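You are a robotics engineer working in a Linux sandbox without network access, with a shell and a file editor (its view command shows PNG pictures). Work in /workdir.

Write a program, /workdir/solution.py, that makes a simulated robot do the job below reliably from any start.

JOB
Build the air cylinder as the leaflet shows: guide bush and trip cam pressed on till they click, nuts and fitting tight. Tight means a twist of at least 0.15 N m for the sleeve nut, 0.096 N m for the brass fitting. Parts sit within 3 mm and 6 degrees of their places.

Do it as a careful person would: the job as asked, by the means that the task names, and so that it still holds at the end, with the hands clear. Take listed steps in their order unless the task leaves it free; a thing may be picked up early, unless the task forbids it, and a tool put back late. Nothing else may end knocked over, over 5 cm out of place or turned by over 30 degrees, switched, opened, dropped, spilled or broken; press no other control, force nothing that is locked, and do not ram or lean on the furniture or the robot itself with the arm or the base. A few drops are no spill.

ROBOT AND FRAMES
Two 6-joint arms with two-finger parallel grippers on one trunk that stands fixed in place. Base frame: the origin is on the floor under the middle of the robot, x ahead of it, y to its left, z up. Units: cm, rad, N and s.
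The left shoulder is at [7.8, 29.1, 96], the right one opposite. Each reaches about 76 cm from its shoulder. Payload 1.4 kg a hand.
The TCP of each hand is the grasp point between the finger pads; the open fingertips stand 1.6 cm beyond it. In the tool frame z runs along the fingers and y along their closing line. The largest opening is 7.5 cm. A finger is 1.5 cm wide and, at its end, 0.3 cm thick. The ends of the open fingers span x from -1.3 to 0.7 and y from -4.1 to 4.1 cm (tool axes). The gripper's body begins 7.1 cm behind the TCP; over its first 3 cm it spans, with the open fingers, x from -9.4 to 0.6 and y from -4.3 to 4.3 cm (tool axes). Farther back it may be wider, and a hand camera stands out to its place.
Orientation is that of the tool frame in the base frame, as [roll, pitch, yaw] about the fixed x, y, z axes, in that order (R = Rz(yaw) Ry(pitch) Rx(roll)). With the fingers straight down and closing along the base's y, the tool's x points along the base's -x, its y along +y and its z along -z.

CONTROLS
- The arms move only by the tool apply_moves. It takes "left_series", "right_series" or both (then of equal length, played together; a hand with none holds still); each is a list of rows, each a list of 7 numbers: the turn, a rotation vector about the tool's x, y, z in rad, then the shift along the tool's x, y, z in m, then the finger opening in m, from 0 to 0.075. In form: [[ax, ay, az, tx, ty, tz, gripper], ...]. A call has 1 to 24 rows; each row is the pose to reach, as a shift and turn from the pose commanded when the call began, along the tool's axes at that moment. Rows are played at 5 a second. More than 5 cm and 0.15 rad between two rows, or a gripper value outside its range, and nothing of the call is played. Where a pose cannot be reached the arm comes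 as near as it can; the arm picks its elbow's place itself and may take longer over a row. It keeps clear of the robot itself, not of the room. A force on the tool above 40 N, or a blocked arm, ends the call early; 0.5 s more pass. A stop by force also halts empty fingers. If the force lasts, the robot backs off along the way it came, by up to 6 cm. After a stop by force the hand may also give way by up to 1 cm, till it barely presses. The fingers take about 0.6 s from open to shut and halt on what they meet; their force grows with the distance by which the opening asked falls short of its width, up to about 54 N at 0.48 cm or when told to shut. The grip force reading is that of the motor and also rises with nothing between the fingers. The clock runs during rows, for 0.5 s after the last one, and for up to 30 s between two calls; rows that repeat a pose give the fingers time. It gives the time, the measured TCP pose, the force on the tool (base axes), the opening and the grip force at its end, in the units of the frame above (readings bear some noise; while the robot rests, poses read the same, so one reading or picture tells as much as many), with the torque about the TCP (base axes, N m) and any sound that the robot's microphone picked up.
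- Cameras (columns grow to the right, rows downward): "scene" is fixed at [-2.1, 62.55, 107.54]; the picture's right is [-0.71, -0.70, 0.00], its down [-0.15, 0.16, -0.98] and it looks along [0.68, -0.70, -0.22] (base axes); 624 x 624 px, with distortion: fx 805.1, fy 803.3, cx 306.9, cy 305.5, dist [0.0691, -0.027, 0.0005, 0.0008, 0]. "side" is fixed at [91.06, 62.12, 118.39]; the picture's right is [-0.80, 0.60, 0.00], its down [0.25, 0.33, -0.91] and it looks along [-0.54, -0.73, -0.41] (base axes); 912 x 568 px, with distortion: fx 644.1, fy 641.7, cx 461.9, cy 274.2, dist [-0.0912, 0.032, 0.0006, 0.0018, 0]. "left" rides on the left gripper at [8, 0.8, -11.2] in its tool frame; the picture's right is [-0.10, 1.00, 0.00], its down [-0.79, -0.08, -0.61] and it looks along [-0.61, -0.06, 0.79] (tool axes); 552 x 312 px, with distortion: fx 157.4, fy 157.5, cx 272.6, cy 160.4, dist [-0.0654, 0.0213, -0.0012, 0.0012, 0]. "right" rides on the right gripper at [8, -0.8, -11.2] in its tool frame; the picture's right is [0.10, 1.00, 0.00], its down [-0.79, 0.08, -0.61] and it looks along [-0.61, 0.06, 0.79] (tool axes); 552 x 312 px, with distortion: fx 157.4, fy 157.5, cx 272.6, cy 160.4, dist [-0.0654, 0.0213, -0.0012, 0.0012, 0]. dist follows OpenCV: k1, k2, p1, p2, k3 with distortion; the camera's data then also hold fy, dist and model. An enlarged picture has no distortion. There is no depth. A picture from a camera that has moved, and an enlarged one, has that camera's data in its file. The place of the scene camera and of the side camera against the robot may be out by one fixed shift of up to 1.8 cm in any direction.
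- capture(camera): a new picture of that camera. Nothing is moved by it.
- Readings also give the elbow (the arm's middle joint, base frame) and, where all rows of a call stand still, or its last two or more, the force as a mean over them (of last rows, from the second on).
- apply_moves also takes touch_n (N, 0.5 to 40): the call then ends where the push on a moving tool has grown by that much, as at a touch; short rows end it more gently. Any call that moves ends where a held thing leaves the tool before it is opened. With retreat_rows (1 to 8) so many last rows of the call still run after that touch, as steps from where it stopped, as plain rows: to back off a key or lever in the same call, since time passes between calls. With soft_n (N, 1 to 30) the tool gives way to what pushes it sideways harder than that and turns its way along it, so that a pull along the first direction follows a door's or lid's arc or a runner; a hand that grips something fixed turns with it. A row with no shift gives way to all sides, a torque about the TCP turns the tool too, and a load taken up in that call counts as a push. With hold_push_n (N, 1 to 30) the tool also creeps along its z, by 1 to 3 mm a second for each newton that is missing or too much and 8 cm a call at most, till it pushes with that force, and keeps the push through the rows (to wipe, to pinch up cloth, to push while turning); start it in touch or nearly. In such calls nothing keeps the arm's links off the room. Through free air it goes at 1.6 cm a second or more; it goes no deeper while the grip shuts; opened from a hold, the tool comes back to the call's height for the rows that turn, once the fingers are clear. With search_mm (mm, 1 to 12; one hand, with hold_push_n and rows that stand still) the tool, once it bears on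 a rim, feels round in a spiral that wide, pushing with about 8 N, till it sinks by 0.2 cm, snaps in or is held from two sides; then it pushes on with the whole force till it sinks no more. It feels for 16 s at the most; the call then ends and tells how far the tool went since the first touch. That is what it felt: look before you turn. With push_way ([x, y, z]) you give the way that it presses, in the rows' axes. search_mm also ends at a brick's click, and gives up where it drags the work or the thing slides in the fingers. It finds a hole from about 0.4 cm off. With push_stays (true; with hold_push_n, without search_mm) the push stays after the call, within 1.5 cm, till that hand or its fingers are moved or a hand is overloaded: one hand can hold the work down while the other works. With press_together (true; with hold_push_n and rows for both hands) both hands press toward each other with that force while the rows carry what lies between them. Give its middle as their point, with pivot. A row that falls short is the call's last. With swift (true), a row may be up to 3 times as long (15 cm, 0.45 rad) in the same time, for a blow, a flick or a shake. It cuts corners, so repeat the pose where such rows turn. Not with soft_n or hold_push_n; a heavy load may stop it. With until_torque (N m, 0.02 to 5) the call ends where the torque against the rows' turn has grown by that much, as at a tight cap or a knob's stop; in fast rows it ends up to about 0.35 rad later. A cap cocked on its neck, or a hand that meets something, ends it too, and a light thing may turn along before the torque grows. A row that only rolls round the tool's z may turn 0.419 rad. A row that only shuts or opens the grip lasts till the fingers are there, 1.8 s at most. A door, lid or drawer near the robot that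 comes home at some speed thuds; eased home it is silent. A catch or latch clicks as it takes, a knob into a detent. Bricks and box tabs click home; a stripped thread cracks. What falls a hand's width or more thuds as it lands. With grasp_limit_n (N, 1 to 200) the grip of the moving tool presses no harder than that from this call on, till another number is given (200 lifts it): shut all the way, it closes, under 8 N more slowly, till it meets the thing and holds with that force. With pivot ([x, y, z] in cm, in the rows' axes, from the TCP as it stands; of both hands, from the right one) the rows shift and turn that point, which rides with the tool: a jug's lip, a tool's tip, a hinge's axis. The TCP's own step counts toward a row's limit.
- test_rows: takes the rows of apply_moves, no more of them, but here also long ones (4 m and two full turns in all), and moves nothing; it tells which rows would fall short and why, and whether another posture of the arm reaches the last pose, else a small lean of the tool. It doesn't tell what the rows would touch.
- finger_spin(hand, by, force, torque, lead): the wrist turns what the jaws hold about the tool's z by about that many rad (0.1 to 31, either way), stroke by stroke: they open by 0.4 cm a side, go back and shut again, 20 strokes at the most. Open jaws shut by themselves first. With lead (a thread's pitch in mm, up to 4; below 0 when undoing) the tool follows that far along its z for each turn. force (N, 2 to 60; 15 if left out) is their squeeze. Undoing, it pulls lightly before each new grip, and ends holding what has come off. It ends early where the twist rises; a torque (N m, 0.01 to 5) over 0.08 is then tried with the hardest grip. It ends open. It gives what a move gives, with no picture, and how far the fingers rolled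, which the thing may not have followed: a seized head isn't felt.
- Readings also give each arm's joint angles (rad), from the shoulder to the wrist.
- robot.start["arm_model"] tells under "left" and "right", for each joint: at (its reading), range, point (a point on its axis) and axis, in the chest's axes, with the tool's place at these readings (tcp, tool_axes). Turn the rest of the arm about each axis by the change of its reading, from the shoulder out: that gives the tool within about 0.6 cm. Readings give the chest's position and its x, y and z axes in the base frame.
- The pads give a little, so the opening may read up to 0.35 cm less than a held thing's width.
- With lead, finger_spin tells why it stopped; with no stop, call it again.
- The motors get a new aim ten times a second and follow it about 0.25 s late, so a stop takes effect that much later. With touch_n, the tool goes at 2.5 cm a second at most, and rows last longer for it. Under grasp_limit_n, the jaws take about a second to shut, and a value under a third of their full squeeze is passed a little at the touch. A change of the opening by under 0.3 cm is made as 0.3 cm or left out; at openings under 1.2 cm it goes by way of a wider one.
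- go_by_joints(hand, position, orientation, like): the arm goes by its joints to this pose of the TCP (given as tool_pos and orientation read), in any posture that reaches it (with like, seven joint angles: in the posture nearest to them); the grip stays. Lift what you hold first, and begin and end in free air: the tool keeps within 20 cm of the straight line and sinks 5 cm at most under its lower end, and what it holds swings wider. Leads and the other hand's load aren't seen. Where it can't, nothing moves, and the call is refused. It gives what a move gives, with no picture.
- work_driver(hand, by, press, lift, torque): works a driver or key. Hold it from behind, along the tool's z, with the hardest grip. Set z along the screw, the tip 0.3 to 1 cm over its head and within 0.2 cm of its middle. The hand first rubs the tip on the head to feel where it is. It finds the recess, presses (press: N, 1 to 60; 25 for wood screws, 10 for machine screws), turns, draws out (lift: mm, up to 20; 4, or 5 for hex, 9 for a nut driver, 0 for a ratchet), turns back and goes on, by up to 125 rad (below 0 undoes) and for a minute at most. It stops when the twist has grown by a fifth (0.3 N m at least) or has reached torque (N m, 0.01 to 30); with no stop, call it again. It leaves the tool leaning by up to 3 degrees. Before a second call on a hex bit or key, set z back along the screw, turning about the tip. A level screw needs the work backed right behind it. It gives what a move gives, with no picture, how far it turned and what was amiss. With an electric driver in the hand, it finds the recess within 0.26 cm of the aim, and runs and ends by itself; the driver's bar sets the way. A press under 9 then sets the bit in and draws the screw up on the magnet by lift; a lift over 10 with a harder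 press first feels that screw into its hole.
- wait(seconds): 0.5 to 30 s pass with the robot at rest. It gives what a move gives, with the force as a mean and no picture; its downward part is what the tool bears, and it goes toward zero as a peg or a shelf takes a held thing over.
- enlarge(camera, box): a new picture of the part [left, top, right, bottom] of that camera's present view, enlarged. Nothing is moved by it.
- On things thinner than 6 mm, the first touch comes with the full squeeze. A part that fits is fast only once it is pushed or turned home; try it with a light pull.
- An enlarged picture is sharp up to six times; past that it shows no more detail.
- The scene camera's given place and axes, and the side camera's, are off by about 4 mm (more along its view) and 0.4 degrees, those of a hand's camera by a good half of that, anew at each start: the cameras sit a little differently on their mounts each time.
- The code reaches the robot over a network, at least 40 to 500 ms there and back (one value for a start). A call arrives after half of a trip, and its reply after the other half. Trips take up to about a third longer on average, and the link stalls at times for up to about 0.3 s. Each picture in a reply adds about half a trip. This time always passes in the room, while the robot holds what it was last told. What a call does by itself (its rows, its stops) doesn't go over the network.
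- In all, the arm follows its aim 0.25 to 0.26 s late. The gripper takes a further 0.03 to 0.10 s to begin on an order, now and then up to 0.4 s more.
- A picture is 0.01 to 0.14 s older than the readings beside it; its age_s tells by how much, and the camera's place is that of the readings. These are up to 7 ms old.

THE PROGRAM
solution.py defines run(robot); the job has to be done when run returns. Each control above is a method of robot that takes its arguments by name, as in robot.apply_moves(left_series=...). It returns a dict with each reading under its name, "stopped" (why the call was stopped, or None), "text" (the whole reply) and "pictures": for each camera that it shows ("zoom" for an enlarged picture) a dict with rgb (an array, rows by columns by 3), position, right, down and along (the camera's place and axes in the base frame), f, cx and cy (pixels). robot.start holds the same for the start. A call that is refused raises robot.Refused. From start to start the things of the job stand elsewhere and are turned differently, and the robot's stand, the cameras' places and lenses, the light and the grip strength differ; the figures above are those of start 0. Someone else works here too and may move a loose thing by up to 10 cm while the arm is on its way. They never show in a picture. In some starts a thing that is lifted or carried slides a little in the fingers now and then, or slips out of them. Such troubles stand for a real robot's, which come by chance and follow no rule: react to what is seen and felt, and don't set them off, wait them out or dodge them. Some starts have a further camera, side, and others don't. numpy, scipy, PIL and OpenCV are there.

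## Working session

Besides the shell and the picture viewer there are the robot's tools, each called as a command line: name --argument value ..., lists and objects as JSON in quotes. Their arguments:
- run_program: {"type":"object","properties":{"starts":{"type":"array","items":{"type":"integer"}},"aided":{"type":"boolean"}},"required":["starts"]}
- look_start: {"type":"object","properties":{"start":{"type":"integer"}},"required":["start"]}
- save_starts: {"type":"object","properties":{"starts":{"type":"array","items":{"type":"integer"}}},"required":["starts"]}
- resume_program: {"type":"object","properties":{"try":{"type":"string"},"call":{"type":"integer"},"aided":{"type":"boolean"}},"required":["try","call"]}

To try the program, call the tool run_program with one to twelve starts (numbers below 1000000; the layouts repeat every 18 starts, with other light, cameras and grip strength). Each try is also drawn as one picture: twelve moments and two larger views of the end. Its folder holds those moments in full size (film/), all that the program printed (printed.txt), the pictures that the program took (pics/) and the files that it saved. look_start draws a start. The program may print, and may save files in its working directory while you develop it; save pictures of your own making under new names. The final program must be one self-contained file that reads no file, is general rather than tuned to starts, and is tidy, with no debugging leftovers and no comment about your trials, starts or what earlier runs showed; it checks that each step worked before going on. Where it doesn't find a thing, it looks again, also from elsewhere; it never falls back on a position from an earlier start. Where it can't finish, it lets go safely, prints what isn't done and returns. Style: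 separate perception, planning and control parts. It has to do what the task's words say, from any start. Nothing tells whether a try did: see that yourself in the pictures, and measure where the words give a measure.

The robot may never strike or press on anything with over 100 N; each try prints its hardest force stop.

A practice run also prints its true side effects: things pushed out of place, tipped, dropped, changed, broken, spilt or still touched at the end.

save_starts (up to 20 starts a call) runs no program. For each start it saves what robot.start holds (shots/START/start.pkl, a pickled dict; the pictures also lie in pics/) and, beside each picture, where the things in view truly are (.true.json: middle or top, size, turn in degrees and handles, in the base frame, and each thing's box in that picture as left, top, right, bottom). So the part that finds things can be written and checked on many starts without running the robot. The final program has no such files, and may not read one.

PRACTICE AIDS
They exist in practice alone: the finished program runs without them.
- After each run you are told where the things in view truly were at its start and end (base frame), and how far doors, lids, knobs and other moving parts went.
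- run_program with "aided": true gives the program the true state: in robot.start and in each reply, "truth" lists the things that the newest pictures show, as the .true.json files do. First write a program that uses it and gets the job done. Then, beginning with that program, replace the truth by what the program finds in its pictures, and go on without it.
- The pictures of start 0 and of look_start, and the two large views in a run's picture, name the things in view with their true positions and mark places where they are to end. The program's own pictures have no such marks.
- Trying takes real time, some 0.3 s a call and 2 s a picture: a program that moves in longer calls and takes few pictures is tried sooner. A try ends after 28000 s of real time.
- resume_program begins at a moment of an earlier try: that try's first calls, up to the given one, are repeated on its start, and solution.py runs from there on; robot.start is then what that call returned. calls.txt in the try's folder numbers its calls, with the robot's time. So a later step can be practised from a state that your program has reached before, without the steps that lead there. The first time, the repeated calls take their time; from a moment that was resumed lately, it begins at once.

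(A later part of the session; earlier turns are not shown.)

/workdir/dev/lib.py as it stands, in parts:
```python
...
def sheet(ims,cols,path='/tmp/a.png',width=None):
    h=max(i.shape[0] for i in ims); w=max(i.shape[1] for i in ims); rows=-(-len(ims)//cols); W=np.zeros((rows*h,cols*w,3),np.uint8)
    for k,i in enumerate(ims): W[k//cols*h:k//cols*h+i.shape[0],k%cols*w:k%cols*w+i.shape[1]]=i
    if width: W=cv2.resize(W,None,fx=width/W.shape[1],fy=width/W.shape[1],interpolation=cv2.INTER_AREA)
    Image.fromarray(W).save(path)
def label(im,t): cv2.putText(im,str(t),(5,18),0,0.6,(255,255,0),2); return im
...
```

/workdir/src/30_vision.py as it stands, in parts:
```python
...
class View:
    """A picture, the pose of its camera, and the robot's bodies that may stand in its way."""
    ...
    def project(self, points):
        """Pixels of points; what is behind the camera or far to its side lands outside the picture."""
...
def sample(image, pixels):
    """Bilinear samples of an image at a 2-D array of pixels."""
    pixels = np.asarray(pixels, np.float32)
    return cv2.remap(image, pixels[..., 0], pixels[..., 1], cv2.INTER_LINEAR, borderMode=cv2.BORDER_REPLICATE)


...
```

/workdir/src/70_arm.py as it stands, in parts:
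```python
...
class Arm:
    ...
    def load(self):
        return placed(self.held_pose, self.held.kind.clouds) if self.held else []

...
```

run_program --starts '[27,28,29,30,32,33,34,35]'

```text
start 27: the program ran to its end; ended at 60 s after 57 calls; force stops 0; side effects: none; picture: runs/011_start27/film.png
truly, at the start (base frame, cm): buffer ring middle [50.9, 9.8, 75.3], turned -170.0 degrees; cylinder barrel middle [60.1, 4.6, 79.0], turned -12.0 degrees; rodded piston middle [59.1, -4.1, 81.0], turned 144.0 degrees; return spring middle [32.1, 23.2, 77.8], turned 107.0 degrees; front cap middle [37.6, 10.6, 76.4], turned 104.0 degrees; nylon washer middle [36.6, 3.8, 75.9], turned -90.0 degrees; nylon washer middle [36.6, -1.4, 75.9], turned -90.0 degrees; nylon washer middle [36.6, -6.6, 75.9], turned -90.0 degrees; nylon washer middle [36.6, -11.8, 75.9], turned -90.0 degrees; guide bush middle [32.2, 18.5, 75.7], turned -113.0 degrees; sleeve nut middle [34.6, -25.9, 75.9], turned -114.0 degrees; sleeve nut middle [61.3, -15.9, 75.9], turned 88.0 degrees; sleeve nut middle [31.4, 4.8, 75.9], turned 170.0 degrees; sleeve nut middle [30.1, -11.7, 75.8], turned 22.0 degrees; trip cam middle [38.6, -16.6, 76.0], turned 33.0 degrees; brass fitting middle [45.3, -18.5, 75.7], turned -143.0 degrees
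truly, at the end (base frame, cm): buffer ring middle [50.9, 9.8, 75.3], turned -170.0 degrees; cylinder barrel middle [60.1, 4.6, 79.0], turned -12.0 degrees; rodded piston middle [59.1, -4.1, 81.0], turned 144.0 degrees; return spring middle [32.1, 23.2, 77.8], turned 107.0 degrees; front cap middle [37.6, 10.6, 76.4], turned 104.0 degrees; nylon washer middle [36.6, 3.8, 75.9], turned -90.0 degrees; nylon washer middle [36.6, -1.4, 75.9], turned -90.0 degrees; nylon washer middle [36.6, -6.6, 75.9], turned -90.0 degrees; nylon washer middle [36.6, -11.8, 75.9], turned -90.0 degrees; guide bush middle [32.2, 18.5, 75.7], turned -113.0 degrees; sleeve nut middle [34.6, -25.9, 75.9], turned -114.0 degrees; sleeve nut middle [61.3, -15.9, 75.9], turned 88.0 degrees; sleeve nut middle [31.4, 4.8, 75.9], turned 170.0 degrees; sleeve nut middle [30.1, -11.7, 75.8], turned 22.0 degrees; trip cam middle [38.6, -16.6, 76.0], turned 33.0 degrees; brass fitting middle [45.3, -18.5, 75.7], turned -143.0 degrees
35

start 28: the program ran to its end; ended at 79 s after 58 calls; force stops 0; side effects: none; picture: runs/011_start28/film.png
truly, at the start (base frame, cm): buffer ring middle [26.3, 22.9, 75.3], turned -67.0 degrees; cylinder barrel middle [47.7, 20.5, 79.0], turned 51.0 degrees; rodded piston middle [55.2, 12.4, 81.0], turned -20.0 degrees; return spring middle [25.0, 17.5, 77.8], turned 151.0 degrees; front cap middle [54.3, 0.0, 76.4], turned -88.0 degrees; nylon washer middle [31.6, 3.8, 75.9], turned -90.0 degrees; nylon washer middle [31.6, -1.4, 75.9], turned -90.0 degrees; nylon washer middle [31.6, -6.6, 75.9], turned -90.0 degrees; nylon washer middle [31.6, -11.8, 75.9], turned -90.0 degrees; guide bush middle [26.6, -1.0, 75.7], turned -6.0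 degrees; sleeve nut middle [30.8, -29.4, 75.9], turned -12.0 degrees; sleeve nut middle [26.5, -10.0, 75.9], turned 90.0 degrees; sleeve nut middle [44.0, -20.8, 75.9], turned -54.0 degrees; sleeve nut middle [26.3, -24.6, 75.9], turned -157.0 degrees; trip cam middle [52.7, -7.5, 76.0], turned 52.0 degrees; brass fitting middle [53.0, -18.3, 75.7], turned 149.0 degrees
truly, at the end (base frame, cm): buffer ring middle [26.3, 22.9, 75.3], turned -67.0 degrees; cylinder barrel middle [47.7, 20.5, 79.0], turned 51.0 degrees; rodded piston middle [55.2, 12.4, 81.0], turned -20.0 degrees; return spring middle [25.0, 17.5, 77.8], turned 151.0 degrees; front cap middle [54.3, 0.0, 76.4], turned -88.0 degrees; nylon washer middle [31.6, 3.8, 75.9], turned -90.0 degrees; nylon washer middle [31.6, -1.4, 75.9], turned -90.0 degrees; nylon washer middle [31.6, -6.6, 75.9], turned -90.0 degrees; nylon washer middle [31.6, -11.8, 75.9], turned -90.0 degrees; guide bush middle [26.6, -1.0, 75.7], turned -6.0 degrees; sleeve nut middle [30.8, -29.4, 75.9], turned -12.0 degrees; sleeve nut middle [26.5, -10.0, 75.9], turned 90.0 degrees; sleeve nut middle [44.0, -20.8, 75.9], turned -54.0 degrees; sleeve nut middle [26.3, -24.6, 75.9], turned -157.0 degrees; trip cam middle [52.7, -7.5, 76.0], turned 52.0 degrees; brass fitting middle [53.0, -18.3, 75.7], turned 149.0 degrees
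36

start 29: the program ran to its end; ended at 51 s after 57 calls; force stops 0; side effects: none; picture: runs/011_start29/film.png
truly, at the start (base frame, cm): buffer ring middle [45.0, 22.7, 75.3], turned -72.0 degrees; cylinder barrel middle [48.2, 12.7, 79.0], turned -68.0 degrees; rodded piston middle [60.2, 10.5, 81.0], turned 162.0 degrees; return spring middle [36.5, 15.8, 77.8], turned 153.0 degrees; front cap middle [63.6, 0.4, 76.4], turned 95.0 degrees; nylon washer middle [41.6, 3.8, 75.9], turned -90.0 degrees; nylon washer middle [41.6, -1.4, 75.9], turned -90.0 degrees; nylon washer middle [41.6, -6.6, 75.9], turned -90.0 degrees; nylon washer middle [41.6, -11.8, 75.9], turned -90.0 degrees; guide bush middle [61.1, 19.1, 75.7], turned -129.0 degrees; sleeve nut middle [37.6, 2.3, 75.9], turned 7.0 degrees; sleeve nut middle [36.0, -21.0, 75.9], turned 92.0 degrees; sleeve nut middle [31.8, -4.5, 75.5], turned -150.0 degrees; sleeve nut middle [61.1, -17.4, 75.9], turned 0.0 degrees; trip cam middle [36.0, -13.4, 76.0], turned -112.0 degrees; brass fitting middle [57.3, -22.4, 75.7], turned 146.0 degrees
truly, at the end (base frame, cm): buffer ring middle [45.0, 22.7, 75.3], turned -72.0 degrees; cylinder barrel middle [48.2, 12.7, 79.0], turned -68.0 degrees; rodded piston middle [60.2, 10.5, 81.0], turned 162.0 degrees; return spring middle [36.5, 15.8, 77.8], turned 153.0 degrees; front cap middle [63.6, 0.4, 76.4], turned 95.0 degrees; nylon washer middle [41.6, 3.8, 75.9], turned -90.0 degrees; nylon washer middle [41.6, -1.4, 75.9], turned -90.0 degrees; nylon washer middle [41.6, -6.6, 75.9], turned -90.0 degrees; nylon washer middle [41.6, -11.8, 75.9], turned -90.0 degrees; guide bush middle [61.1, 19.1, 75.7], turned -129.0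 degrees; sleeve nut middle [37.6, 2.3, 75.9], turned 7.0 degrees; sleeve nut middle [36.0, -21.0, 75.9], turned 92.0 degrees; sleeve nut middle [31.8, -4.5, 75.5], turned -150.0 degrees; sleeve nut middle [61.1, -17.4, 75.9], turned 0.0 degrees; trip cam middle [36.0, -13.4, 76.0], turned -112.0 degrees; brass fitting middle [57.3, -22.4, 75.7], turned 146.0 degrees
35

start 30: the program ran to its end; ended at 71 s after 57 calls; force stops 0; side effects: none; picture: runs/011_start30/film.png
truly, at the start (base frame, cm): buffer ring middle [36.3, 16.7, 75.3], turned -180.0 degrees; cylinder barrel middle [48.7, 14.3, 79.0], turned 21.0 degrees; rodded piston middle [52.2, 25.1, 81.0], turned 165.0 degrees; return spring middle [34.8, 2.6, 77.8], turned 33.0 degrees; front cap middle [58.1, 15.4, 76.4], turned 103.0 degrees; nylon washer middle [41.6, 8.8, 75.9], turned -90.0 degrees; nylon washer middle [41.6, 3.6, 75.9], turned -90.0 degrees; nylon washer middle [41.6, -1.6, 75.9], turned -90.0 degrees; nylon washer middle [41.6, -6.8, 75.9], turned -90.0 degrees; guide bush middle [46.8, -5.6, 75.7], turned -1.0 degrees; sleeve nut middle [58.1, -13.2, 75.9], turned 105.0 degrees; sleeve nut middle [57.2, -18.1, 75.9], turned -91.0 degrees; sleeve nut middle [64.8, -17.6, 75.9], turned 53.0 degrees; sleeve nut middle [36.6, -21.9, 75.9], turned -110.0 degrees; trip cam middle [31.7, -10.8, 75.2], turned -131.0 degrees; brass fitting middle [46.8, 7.3, 75.7], turned 40.0 degrees
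truly, at the end (base frame, cm): buffer ring middle [36.3, 16.7, 75.3], turned -180.0 degrees; cylinder barrel middle [48.7, 14.3, 79.0], turned 21.0 degrees; rodded piston middle [52.2, 25.1, 81.0], turned 165.0 degrees; return spring middle [34.8, 2.6, 77.8], turned 33.0 degrees; front cap middle [58.1, 15.4, 76.4], turned 103.0 degrees; nylon washer middle [41.6, 8.8, 75.9], turned -90.0 degrees; nylon washer middle [41.6, 3.6, 75.9], turned -90.0 degrees; nylon washer middle [41.6, -1.6, 75.9], turned -90.0 degrees; nylon washer middle [41.6, -6.8, 75.9], turned -90.0 degrees; guide bush middle [46.8, -5.6, 75.7], turned -1.0 degrees; sleeve nut middle [58.1, -13.2, 75.9], turned 105.0 degrees; sleeve nut middle [57.2, -18.1, 75.9], turned -91.0 degrees; sleeve nut middle [64.8, -17.6, 75.9], turned 53.0 degrees; sleeve nut middle [36.6, -21.9, 75.9], turned -110.0 degrees; trip cam middle [31.7, -10.8, 75.2], turned -131.0 degrees; brass fitting middle [46.8, 7.3, 75.7], turned 40.0 degrees
35

start 32: the program ran to its end; ended at 58 s after 56 calls; force stops 0; side effects: none; picture: runs/011_start32/film.png
truly, at the start (base frame, cm): buffer ring middle [31.6, 14.9, 75.0], turned 98.0 degrees; cylinder barrel middle [41.2, 15.6, 78.7], turned -12.0 degrees; rodded piston middle [54.0, -9.0, 81.0], turned -27.0 degrees; return spring middle [34.2, -26.6, 77.8], turned 0.0 degrees; front cap middle [53.0, 9.5, 76.4], turned 90.0 degrees; nylon washer middle [31.6, -6.2, 75.9], turned -90.0 degrees; nylon washer middle [31.6, -11.4, 75.9], turned -90.0 degrees; nylon washer middle [31.6, -16.6, 75.9], turned -90.0 degrees; nylon washer middle [31.6, -21.8, 75.9], turned -90.0 degrees; guide bush middle [47.0, 10.2, 75.7], turned -131.0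 degrees; sleeve nut middle [56.3, -33.3, 75.9], turned -3.0 degrees; sleeve nut middle [47.6, -26.8, 75.9], turned 37.0 degrees; sleeve nut middle [35.9, 2.2, 75.9], turned 37.0 degrees; sleeve nut middle [22.3, -13.0, 75.2], turned -147.0 degrees; trip cam middle [40.7, -28.4, 76.0], turned -127.0 degrees; brass fitting middle [27.3, -27.0, 75.7], turned -9.0 degrees
truly, at the end (base frame, cm): buffer ring middle [31.6, 14.9, 75.0], turned 98.0 degrees; cylinder barrel middle [41.2, 15.6, 78.7], turned -12.0 degrees; rodded piston middle [54.0, -9.0, 81.0], turned -27.0 degrees; return spring middle [34.2, -26.6, 77.8], turned 0.0 degrees; front cap middle [53.0, 9.5, 76.4], turned 90.0 degrees; nylon washer middle [31.6, -6.2, 75.9], turned -90.0 degrees; nylon washer middle [31.6, -11.4, 75.9], turned -90.0 degrees; nylon washer middle [31.6, -16.6, 75.9], turned -90.0 degrees; nylon washer middle [31.6, -21.8, 75.9], turned -90.0 degrees; guide bush middle [47.0, 10.2, 75.7], turned -131.0 degrees; sleeve nut middle [56.3, -33.3, 75.9], turned -3.0 degrees; sleeve nut middle [47.6, -26.8, 75.9], turned 37.0 degrees; sleeve nut middle [35.9, 2.2, 75.9], turned 37.0 degrees; sleeve nut middle [22.3, -13.0, 75.2], turned -147.0 degrees; trip cam middle [40.7, -28.4, 76.0], turned -127.0 degrees; brass fitting middle [27.3, -27.0, 75.7], turned -9.0 degrees
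34

start 33: the program ran to its end; ended at 63 s after 58 calls; force stops 0; side effects: none; picture: runs/011_start33/film.png
truly, at the start (base frame, cm): buffer ring middle [28.1, -13.5, 75.3], turned -145.0 degrees; cylinder barrel middle [24.3, 19.9, 79.0], turned 134.0 degrees; rodded piston middle [54.2, 12.0, 81.0], turned 86.0 degrees; return spring middle [35.1, 26.6, 77.8], turned -33.0 degrees; front cap middle [34.2, 19.7, 76.4], turned -30.0 degrees; nylon washer middle [31.6, 8.8, 75.9], turned -90.0 degrees; nylon washer middle [31.6, 3.6, 75.9], turned -90.0 degrees; nylon washer middle [31.6, -1.6, 75.9], turned -90.0 degrees; nylon washer middle [31.6, -6.8, 75.9], turned -90.0 degrees; guide bush middle [43.8, 31.4, 74.9], turned 68.0 degrees; sleeve nut middle [49.8, -22.4, 75.9], turned 29.0 degrees; sleeve nut middle [51.3, -6.0, 75.9], turned 101.0 degrees; sleeve nut middle [25.4, -2.7, 75.9], turned 23.0 degrees; sleeve nut middle [26.6, -21.6, 75.9], turned -178.0 degrees; trip cam middle [32.9, -21.3, 76.0], turned -111.0 degrees; brass fitting middle [25.0, 8.7, 75.7], turned 42.0 degrees
truly, at the end (base frame, cm): buffer ring middle [28.1, -13.5, 75.3], turned -145.0 degrees; cylinder barrel middle [24.3, 19.9, 79.0], turned 134.0 degrees; rodded piston middle [54.2, 12.0, 81.0], turned 86.0 degrees; return spring middle [35.1, 26.6, 77.8], turned -33.0 degrees; front cap middle [34.2, 19.7, 76.4], turned -30.0 degrees; nylon washer middle [31.6, 8.8, 75.9], turned -90.0 degrees; nylon washer middle [31.6, 3.6, 75.9], turned -90.0 degrees; nylon washer middle [31.6, -1.6, 75.9], turned -90.0 degrees; nylon washer middle [31.6, -6.8, 75.9], turned -90.0 degrees; guide bush middle [43.8, 31.4, 74.9], turned 68.0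 degrees; sleeve nut middle [49.8, -22.4, 75.9], turned 29.0 degrees; sleeve nut middle [51.3, -6.0, 75.9], turned 101.0 degrees; sleeve nut middle [25.4, -2.7, 75.9], turned 23.0 degrees; sleeve nut middle [26.6, -21.6, 75.9], turned -178.0 degrees; trip cam middle [32.9, -21.3, 76.0], turned -111.0 degrees; brass fitting middle [25.0, 8.7, 75.7], turned 42.0 degrees
36

start 34: the program ran to its end; ended at 80 s after 55 calls; force stops 0; side effects: none; picture: runs/011_start34/film.png
truly, at the start (base frame, cm): buffer ring middle [65.8, 15.2, 75.3], turned 76.0 degrees; cylinder barrel middle [37.1, 17.3, 79.0], turned -41.0 degrees; rodded piston middle [65.0, 27.8, 81.0], turned -41.0 degrees; return spring middle [44.0, 20.6, 77.8], turned -149.0 degrees; front cap middle [51.2, 15.8, 76.4], turned 117.0 degrees; nylon washer middle [41.6, 8.8, 75.9], turned -90.0 degrees; nylon washer middle [41.6, 3.6, 75.9], turned -90.0 degrees; nylon washer middle [41.6, -1.6, 75.9], turned -90.0 degrees; nylon washer middle [41.6, -6.8, 75.9], turned -90.0 degrees; guide bush middle [35.1, 26.3, 75.7], turned -54.0 degrees; sleeve nut middle [34.2, -0.3, 75.9], turned -116.0 degrees; sleeve nut middle [36.0, -20.8, 75.9], turned 134.0 degrees; sleeve nut middle [66.3, -5.6, 75.9], turned 36.0 degrees; sleeve nut middle [45.3, -5.2, 75.9], turned 81.0 degrees; trip cam middle [63.8, -22.4, 76.0], turned 6.0 degrees; brass fitting middle [44.1, 14.9, 75.7], turned 46.0 degrees
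truly, at the end (base frame, cm): buffer ring middle [65.8, 15.2, 75.3], turned 76.0 degrees; cylinder barrel middle [37.1, 17.3, 79.0], turned -41.0 degrees; rodded piston middle [65.0, 27.8, 81.0], turned -41.0 degrees; return spring middle [44.0, 20.6, 77.8], turned -149.0 degrees; front cap middle [51.2, 15.8, 76.4], turned 117.0 degrees; nylon washer middle [41.6, 8.8, 75.9], turned -90.0 degrees; nylon washer middle [41.6, 3.6, 75.9], turned -90.0 degrees; nylon washer middle [41.6, -1.6, 75.9], turned -90.0 degrees; nylon washer middle [41.6, -6.8, 75.9], turned -90.0 degrees; guide bush middle [35.1, 26.3, 75.7], turned -54.0 degrees; sleeve nut middle [34.2, -0.3, 75.9], turned -116.0 degrees; sleeve nut middle [36.0, -20.8, 75.9], turned 134.0 degrees; sleeve nut middle [66.3, -5.6, 75.9], turned 36.0 degrees; sleeve nut middle [45.3, -5.2, 75.9], turned 81.0 degrees; trip cam middle [63.8, -22.4, 76.0], turned 6.0 degrees; brass fitting middle [44.1, 14.9, 75.7], turned 46.0 degrees
33

start 35: the program ran to its end; ended at 62 s after 56 calls; force stops 0; side effects: none; picture: runs/011_start35/film.png
truly, at the start (base frame, cm): buffer ring middle [24.4, -1.5, 75.3], turned 17.0 degrees; cylinder barrel middle [38.0, 12.9, 79.0], turned 65.0 degrees; rodded piston middle [47.3, 7.1, 81.0], turned 154.0 degrees; return spring middle [24.4, -22.2, 77.8], turned -128.0 degrees; front cap middle [39.1, 1.0, 76.4], turned -90.0 degrees; nylon washer middle [31.6, -6.2, 75.9], turned -90.0 degrees; nylon washer middle [31.6, -11.4, 75.9], turned -90.0 degrees; nylon washer middle [31.6, -16.6, 75.9], turned -90.0 degrees; nylon washer middle [31.6, -21.8, 75.9], turned -90.0 degrees; guide bush middle [26.9, -11.4, 75.7], turned 127.0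 degrees; sleeve nut middle [56.4, -17.1, 75.9], turned 20.0 degrees; sleeve nut middle [24.4, -17.9, 75.9], turned 172.0 degrees; sleeve nut middle [30.5, -27.1, 75.9], turned -27.0 degrees; sleeve nut middle [56.6, -29.1, 75.9], turned 86.0 degrees; trip cam middle [32.6, -33.2, 76.0], turned 11.0 degrees; brass fitting middle [45.3, 0.7, 75.7], turned 87.0 degrees
truly, at the end (base frame, cm): buffer ring middle [24.4, -1.5, 75.3], turned 17.0 degrees; cylinder barrel middle [38.0, 12.9, 79.0], turned 65.0 degrees; rodded piston middle [47.3, 7.1, 81.0], turned 154.0 degrees; return spring middle [24.4, -22.2, 77.8], turned -128.0 degrees; front cap middle [39.1, 1.0, 76.4], turned -90.0 degrees; nylon washer middle [31.6, -6.2, 75.9], turned -90.0 degrees; nylon washer middle [31.6, -11.4, 75.9], turned -90.0 degrees; nylon washer middle [31.6, -16.6, 75.9], turned -90.0 degrees; nylon washer middle [31.6, -21.8, 75.9], turned -90.0 degrees; guide bush middle [26.9, -11.4, 75.7], turned 127.0 degrees; sleeve nut middle [56.4, -17.1, 75.9], turned 20.0 degrees; sleeve nut middle [24.4, -17.9, 75.9], turned 172.0 degrees; sleeve nut middle [30.5, -27.1, 75.9], turned -27.0 degrees; sleeve nut middle [56.6, -29.1, 75.9], turned 86.0 degrees; trip cam middle [32.6, -33.2, 76.0], turned 11.0 degrees; brass fitting middle [45.3, 0.7, 75.7], turned 87.0 degrees
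34
```

```bash
cd /workdir
for d in runs/009_* runs/01[01]_*; do echo $d $(grep -o "share [0-9.]*" $d/log.txt | cut -d' ' -f2 | tr '\n' ' '); done; python - <<'E'
import glob,re,numpy as np
M=[];E=[]
for f in sorted(glob.glob('/workdir/runs/0[01][019]_*/log.txt')):
    t=open(f).read()
    M+=[[float(x) for x in m.split()] for m in re.findall(r'mount \[(.*?)\]',t)]
    E+=[[float(x) for x in m.split()] for m in re.findall(r'\d+ \[([^\]]{120,})\]',t)]
np.set_printoptions(precision=3,suppress=True,linewidth=200)
M=np.array(M);print(M[::2].mean(0),M[1::2].mean(0),M.std(0),abs(M).max(0)); E=np.array(E); print(E.mean(0),'\n',E.std(0))
E
cat > /tmp/t10.py <<'E'
exec(open('/workdir/dev/lib.py').read())
ims=[]
for f in sorted(glob.glob('runs/009_*/survey.pkl')+glob.glob('runs/01[01]_*/survey.pkl'),key=lambda f:int(f.split('start')[1][:2])):
    D=pickle.load(open(f,'rb')); d=D['views'][0]; V=View('l',d,d['pose'])
    ys,xs=np.meshgrid(np.arange(48,-42,-.25),np.arange(36,-32,-.25))
    ims.append(label(sample(V.rgb,V.project(np.stack([xs,ys,0*xs-.8],-1))),f.split('start')[1][:2]))
sheet(ims,5)
E
python /tmp/t10.py
```

```text
runs/009_start19 0.68 0.68 0.69 0.67 0.66 0.67 0.71 0.81
runs/009_start31 0.66 0.63 0.66 0.65 0.64 0.62 0.73 0.69
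runs/010_start18 0.65 0.61 0.63 0.64 0.62 0.61 0.69 0.73
runs/010_start20 0.61 0.59 0.57 0.71 0.67 0.70 0.73 0.69
runs/010_start21 0.67 0.66 0.66 0.68 0.66 0.65 0.69 0.65
runs/010_start22 0.69 0.68 0.68 0.71 0.65 0.69 0.70 0.71
runs/010_start23 0.71 0.69 0.71 0.73 0.69 0.71 0.73 0.70
runs/010_start24 0.69 0.66 0.67 0.65 0.61 0.62 0.73 0.68
runs/010_start25 0.65 0.61 0.67 0.67 0.66 0.69 0.70 0.72
runs/010_start26 0.64 0.61 0.60 0.60 0.62 0.61 0.71 0.69
runs/011_start27 0.68 0.72 0.71 0.56 0.55 0.58 0.74 0.69
runs/011_start28 0.72 0.66 0.69 0.68 0.66 0.68 0.76 0.72
runs/011_start29 0.62 0.57 0.52 0.74 0.70 0.68 0.74 0.72
runs/011_start30 0.67 0.60 0.62 0.64 0.59 0.60 0.70 0.67
runs/011_start32 0.71 0.65 0.67 0.58 0.55 0.60 0.70 0.72
runs/011_start33 0.62 0.59 0.66 0.64 0.62 0.65 0.71 0.67
runs/011_start34 0.67 0.63 0.63 0.68 0.67 0.66 0.68 0.70
runs/011_start35 0.69 0.68 0.66 0.59 0.61 0.59 0.69 0.67
[-0.056  0.019  0.002  0.001  0.001  0.   ] [-0.15   0.039  0.105  0.     0.     0.001] [0.202 0.162 0.161 0.003 0.003 0.002] [0.721 0.385 0.379 0.005 0.008 0.006]
[-0.001  0.004 -0.003  0.005 -0.007  0.     0.     0.     0.     0.     0.     0.    -0.237 -0.18   0.038  0.    -0.004 -0.     0.025 -0.005 -0.018 -0.     0.     0.   ] 
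 [0.005 0.006 0.006 0.037 0.022 0.038 0.    0.    0.    0.    0.    0.    1.292 0.631 0.489 0.003 0.004 0.002 0.03  0.025 0.024 0.001 0.001 0.   ]
```

View /tmp/a.png

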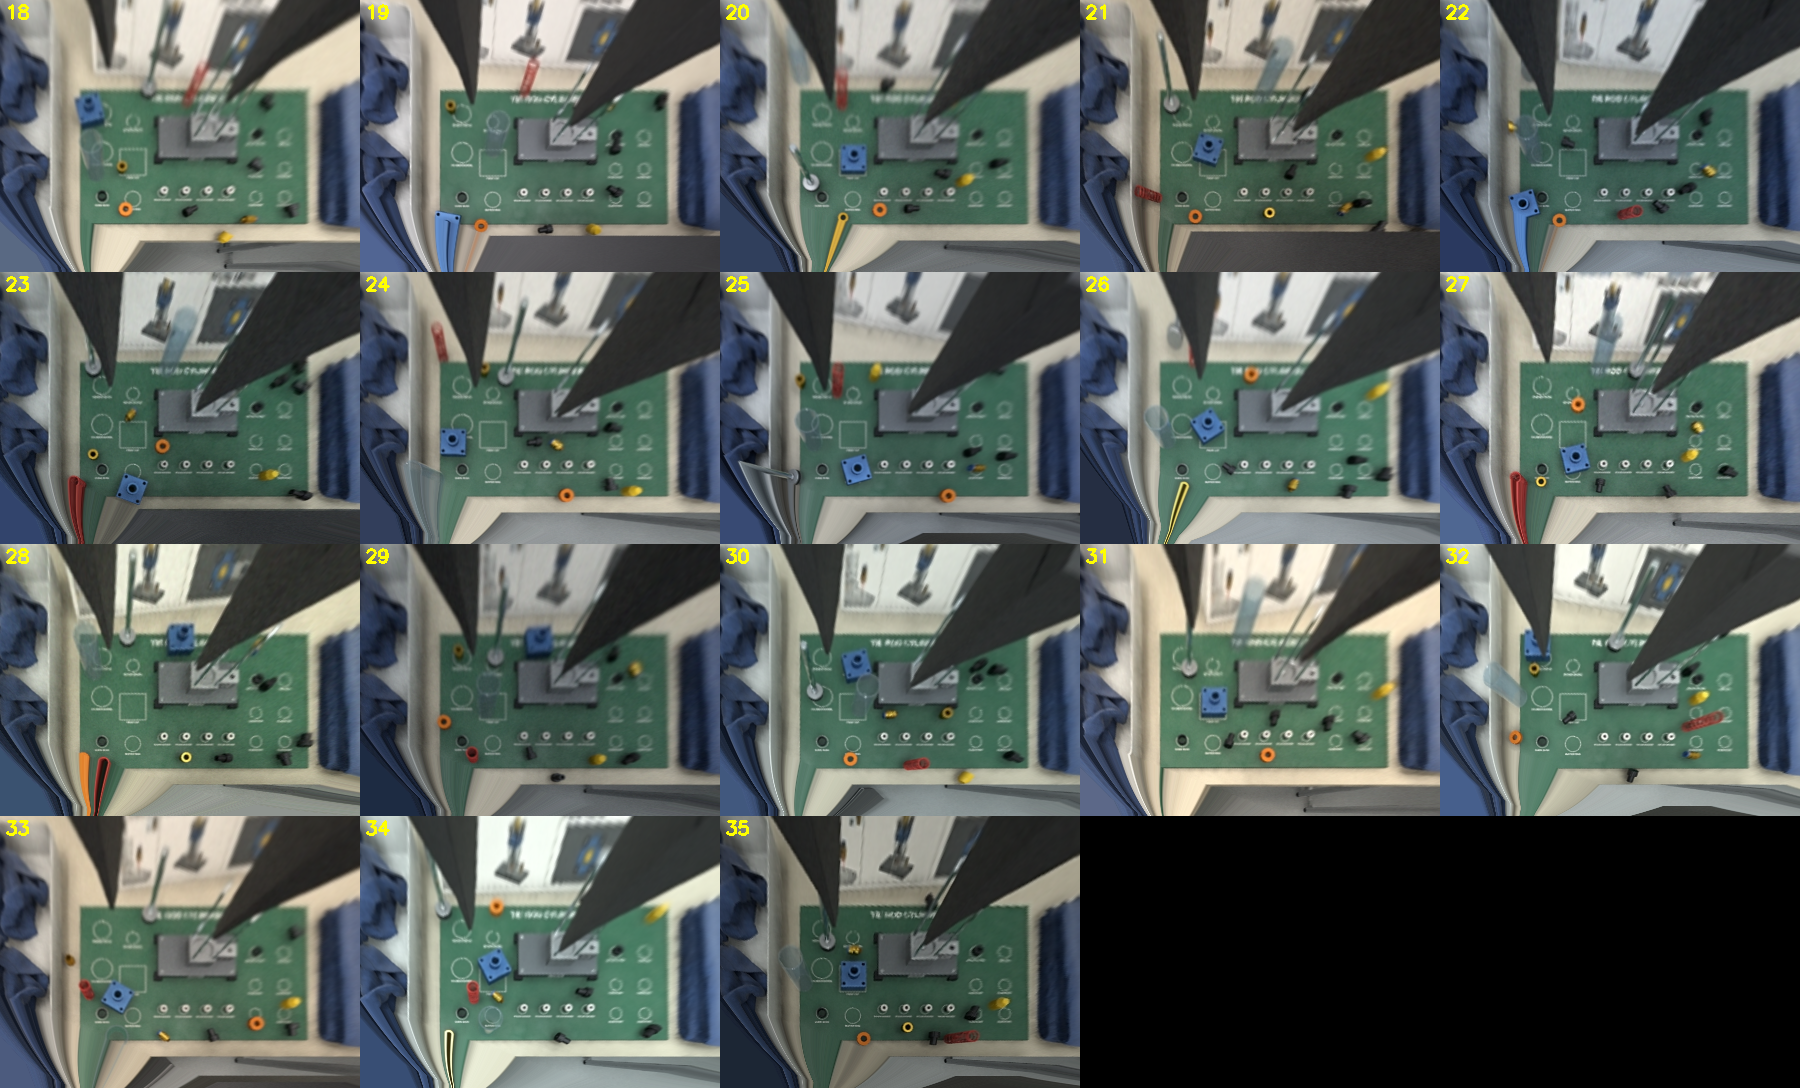

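```bash
cd /workdir && wc -l src/*.py dev/*.py && cat src/00_head.py src/10_geometry.py
```

```text
   14 src/00_head.py
  204 src/10_geometry.py
   46 src/20_kit.py
   64 src/25_parts.py
   40 src/27_hand.py
  266 src/30_vision.py
  156 src/50_kinematics.py
  139 src/55_paths.py
   41 src/58_viewpoints.py
  117 src/70_arm.py
  119 src/75_eyes.py
   70 dev/calib.py
   31 dev/dimfit.py
   18 dev/e1.py
   23 dev/e2.py
   26 dev/e3.py
   40 dev/e4.py
   37 dev/e5.py
   25 dev/e6.py
   33 dev/explib.py
   43 dev/lib.py
   15 dev/note.py
   22 dev/ortho.py
 1589 total
"""Builds the tie-rod air cylinder of the leaflet.

Lengths are in cm and angles in rad. Unless a name says otherwise, poses are 4 x 4 matrices in
the kit frame: its origin is on the mat under the cylinder's axis, z points up, and the air
port lies toward -y.
"""
import itertools

import cv2
import numpy as np
from scipy.ndimage import gaussian_filter1d
from scipy.spatial import ConvexHull
from scipy.spatial.transform import Rotation


# =============================================================================================
# Geometry
# =============================================================================================

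X_AXIS, Y_AXIS, Z_AXIS = np.eye(3)


def norm(v):
    return float(np.sqrt(np.dot(v, v)))


def unit(v):
    v = np.asarray(v, float)
    return v / (np.linalg.norm(v, axis=-1, keepdims=True) + 1e-12)


def cross_matrix(v):
    return np.array([[0, -v[2], v[1]], [v[2], 0, -v[0]], [-v[1], v[0], 0]])


def cross(a, b):
    return cross_matrix(a) @ b


def rotation(vector):
    """Rotation matrix of a rotation vector."""
    return cv2.Rodrigues(np.asarray(vector, float))[0]


def rotation_vector(matrix):
    return Rotation.from_matrix(matrix).as_rotvec()


def angle_between(a, b):
    return float(np.arctan2(norm(cross(a, b)), np.dot(a, b)))


def swing(a, b):
    """The least rotation that takes direction a to direction b."""
    axis = cross(a, b)
    if norm(axis) < 1e-9:
        axis = cross(a, X_AXIS if abs(a[0]) < 0.9 else Y_AXIS)
    return rotation(unit(axis) * angle_between(a, b))


def heading(azimuth):
    return np.array([np.cos(azimuth), np.sin(azimuth), 0.0])


def frame(position=(0, 0, 0), axes=None):
    pose = np.eye(4)
    pose[:3, 3] = position
    if axes is not None:
        pose[:3, :3] = axes
    return pose


def inverse(pose):
    return frame(-pose[:3, :3].T @ pose[:3, 3], pose[:3, :3].T)


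def transform(pose, points):
    return np.asarray(points, float) @ pose[:3, :3].T + pose[:3, 3]


def shifted(pose, shift):
    return frame(pose[:3, 3] + shift, pose[:3, :3])


def turned(pose, matrix, about):
    return frame(about + matrix @ (pose[:3, 3] - about), matrix @ pose[:3, :3])


def moved(pose, motion):
    """A pose after a shift (motion[:3]) and a turn about its own origin (motion[3:])."""
    return frame(pose[:3, 3] + motion[:3], rotation(motion[3:]) @ pose[:3, :3])


def difference(pose, origin):
    """The motion that takes origin to pose."""
    return np.r_[pose[:3, 3] - origin[:3, 3], rotation_vector(pose[:3, :3] @ origin[:3, :3].T)]


def line_of_poses(start, goal, step, turn_step):
    """Poses from start (left out) to goal, at most step and turn_step apart."""
    motion = difference(goal, start)
    count = max(1, int(np.ceil(max(norm(motion[:3]) / step, norm(motion[3:]) / turn_step))))
    return [moved(start, motion * i / count) for i in range(1, count + 1)]


def circle_points(radius, count):
    angles = (np.arange(count) + 0.5) * 2 * np.pi / count
    return radius * np.stack([np.cos(angles), np.sin(angles), np.zeros(count)], 1)


class Hull:
    """A convex solid."""

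    def __init__(self, corners):
        hull = ConvexHull(corners)
        self.corners = hull.points[hull.vertices]
        self.triangles = hull.points[hull.simplices]
        planes = hull.equations[np.unique(hull.equations.round(4) + 0.0, axis=0, return_index=True)[1]]
        self.normals, self.offsets = planes[:, :3], planes[:, 3]
        self.centre = (self.corners.min(0) + self.corners.max(0)) / 2
        self.radius = float(np.linalg.norm(self.corners - self.centre, axis=1).max())

    def distance(self, points):
        """Signed distance of points: exact over the faces, a little short round the edges."""
        return (points @ self.normals.T + self.offsets).max(-1)

    def hides(self, points, eye, slack):
        """Which points the solid, shrunk by slack, hides from the eye."""
        at_points = points @ self.normals.T + self.offsets + slack
        at_eye = self.normals @ eye + self.offsets + slack
        share = at_points / np.where(np.abs(at_points - at_eye) < 1e-9, 1e-9, at_points - at_eye)
        enter = np.where(at_points > 0, share, 0).max(1)
        leave = np.where(at_eye > 0, share, 1).min(1)
        return (enter < leave) & ~((at_points > 0) & (at_eye > 0)).any(1)


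class Shape:
    """A rigid body made of convex solids, with the edges that a camera sees on it."""

    def __init__(self):
        self.hulls, self.rims, self.walls, self.lines = [], [], [], []

    def add_hull(self, corners):
        self.hulls.append(Hull(np.array(corners, float)))
        return self

    def add_box(self, xs, ys, zs, edges=True, bevel=0.0):
        """A box; bevel cuts its top edges."""
        def square(z, inset):
            (x0, x1), (y0, y1) = (xs[0] + inset, xs[1] - inset), (ys[0] + inset, ys[1] - inset)
            return [(x0, y0, z), (x1, y0, z), (x1, y1, z), (x0, y1, z)]
        levels = [square(zs[0], 0), square(zs[1] - bevel, 0)] + ([square(zs[1], bevel)] if bevel else [])
        self.add_hull(sum(levels, []))
        if edges:
            self.lines += [(level[i], level[i - 1]) for level in levels for i in range(4)]
            self.lines += list(zip(levels[0], levels[1]))
        return self

    def add_round(self, profile, at=(0, 0), edges=True, sides=16):
        """A convex solid of revolution about z, from (radius, height) pairs going upward."""
        self.add_hull(np.vstack([circle_points(r, sides) + [*at, z] for r, z in profile]))
        if edges:
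            self.add_rims(profile, at)
            self.walls += [(*at, *low, *high) for low, high in zip(profile, profile[1:])
                           if high[1] - low[1] > 0.25]
        return self

    def add_limb(self, start, end, radius):
        """A rod with blunt ends."""
        ball = radius * unit([way for way in itertools.product((-1, 0, 1), repeat=3) if np.count_nonzero(way) % 2])
        return self.add_hull(np.vstack([start + 1.1 * ball, end + 1.1 * ball]))

    def add_rims(self, rims, at=(0, 0)):
        self.rims += [(*at, r, z) for r, z in rims]
        return self

    def edge_points(self, eye, spacing):
        """Points and tangents along the edges and along the outline seen from the eye."""
        points, tangents = [np.zeros((0, 3))], [np.zeros((0, 3))]
        for x, y, r, z in self.rims:
            ring = circle_points(1.0, max(12, int(2 * np.pi * r / spacing)))
            points.append(ring * r + [x, y, z])
            tangents.append(ring[:, [1, 0, 2]] * [-1, 1, 0])
        lines = list(self.lines)
        for x, y, r0, z0, r1, z1 in self.walls:
            way = eye - [x, y, z0]
            cosine = (r0 + (r1 - r0) / (z1 - z0) * way[2]) / (np.hypot(way[0], way[1]) + 1e-9)
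            if abs(cosine) < 1:
                for side in (-1, 1):
                    out = heading(np.arctan2(way[1], way[0]) + side * np.arccos(cosine))
                    lines.append((out * r0 + [x, y, z0], out * r1 + [x, y, z1]))
        for a, b in lines:
            a, way = np.asarray(a, float), np.subtract(b, a, dtype=float)
            count = max(2, int(norm(way) / spacing))
            points.append(a + way * ((np.arange(count) + 0.5) / count)[:, None])
            tangents.append(np.tile(unit(way), (count, 1)))
        return np.vstack(points), np.vstack(tangents)

    def skin(self, spacing):
        """Points spread over the surface, with those that stand out farthest among them."""
        points = []
        for a, b, c in np.vstack([hull.triangles for hull in self.hulls]):
            count = int(2 * max(norm(b - a), norm(c - a)) / spacing) + 1
            u, v = np.triu_indices(count + 1)
            points.append(a + np.outer(u, b - a) / count + np.outer(count - v, c - a) / count)
        points = np.vstack(points)
        points = points[np.argsort(-np.linalg.norm(points - points.mean(0), axis=1))]
        return points[np.unique(np.floor(points / spacing + 0.31), axis=0, return_index=True)[1]]

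    def hides(self, points, eye, slack=0.012):
        hidden = np.zeros(len(points), bool)
        rays = unit(points - eye)
        for hull in self.hulls:
            way = hull.centre - eye
            near = np.flatnonzero(way @ way - (rays @ way) ** 2 < (hull.radius + abs(slack)) ** 2)
            if len(near):
                hidden[near] |= hull.hides(points[near], eye, slack)
        return hidden
```

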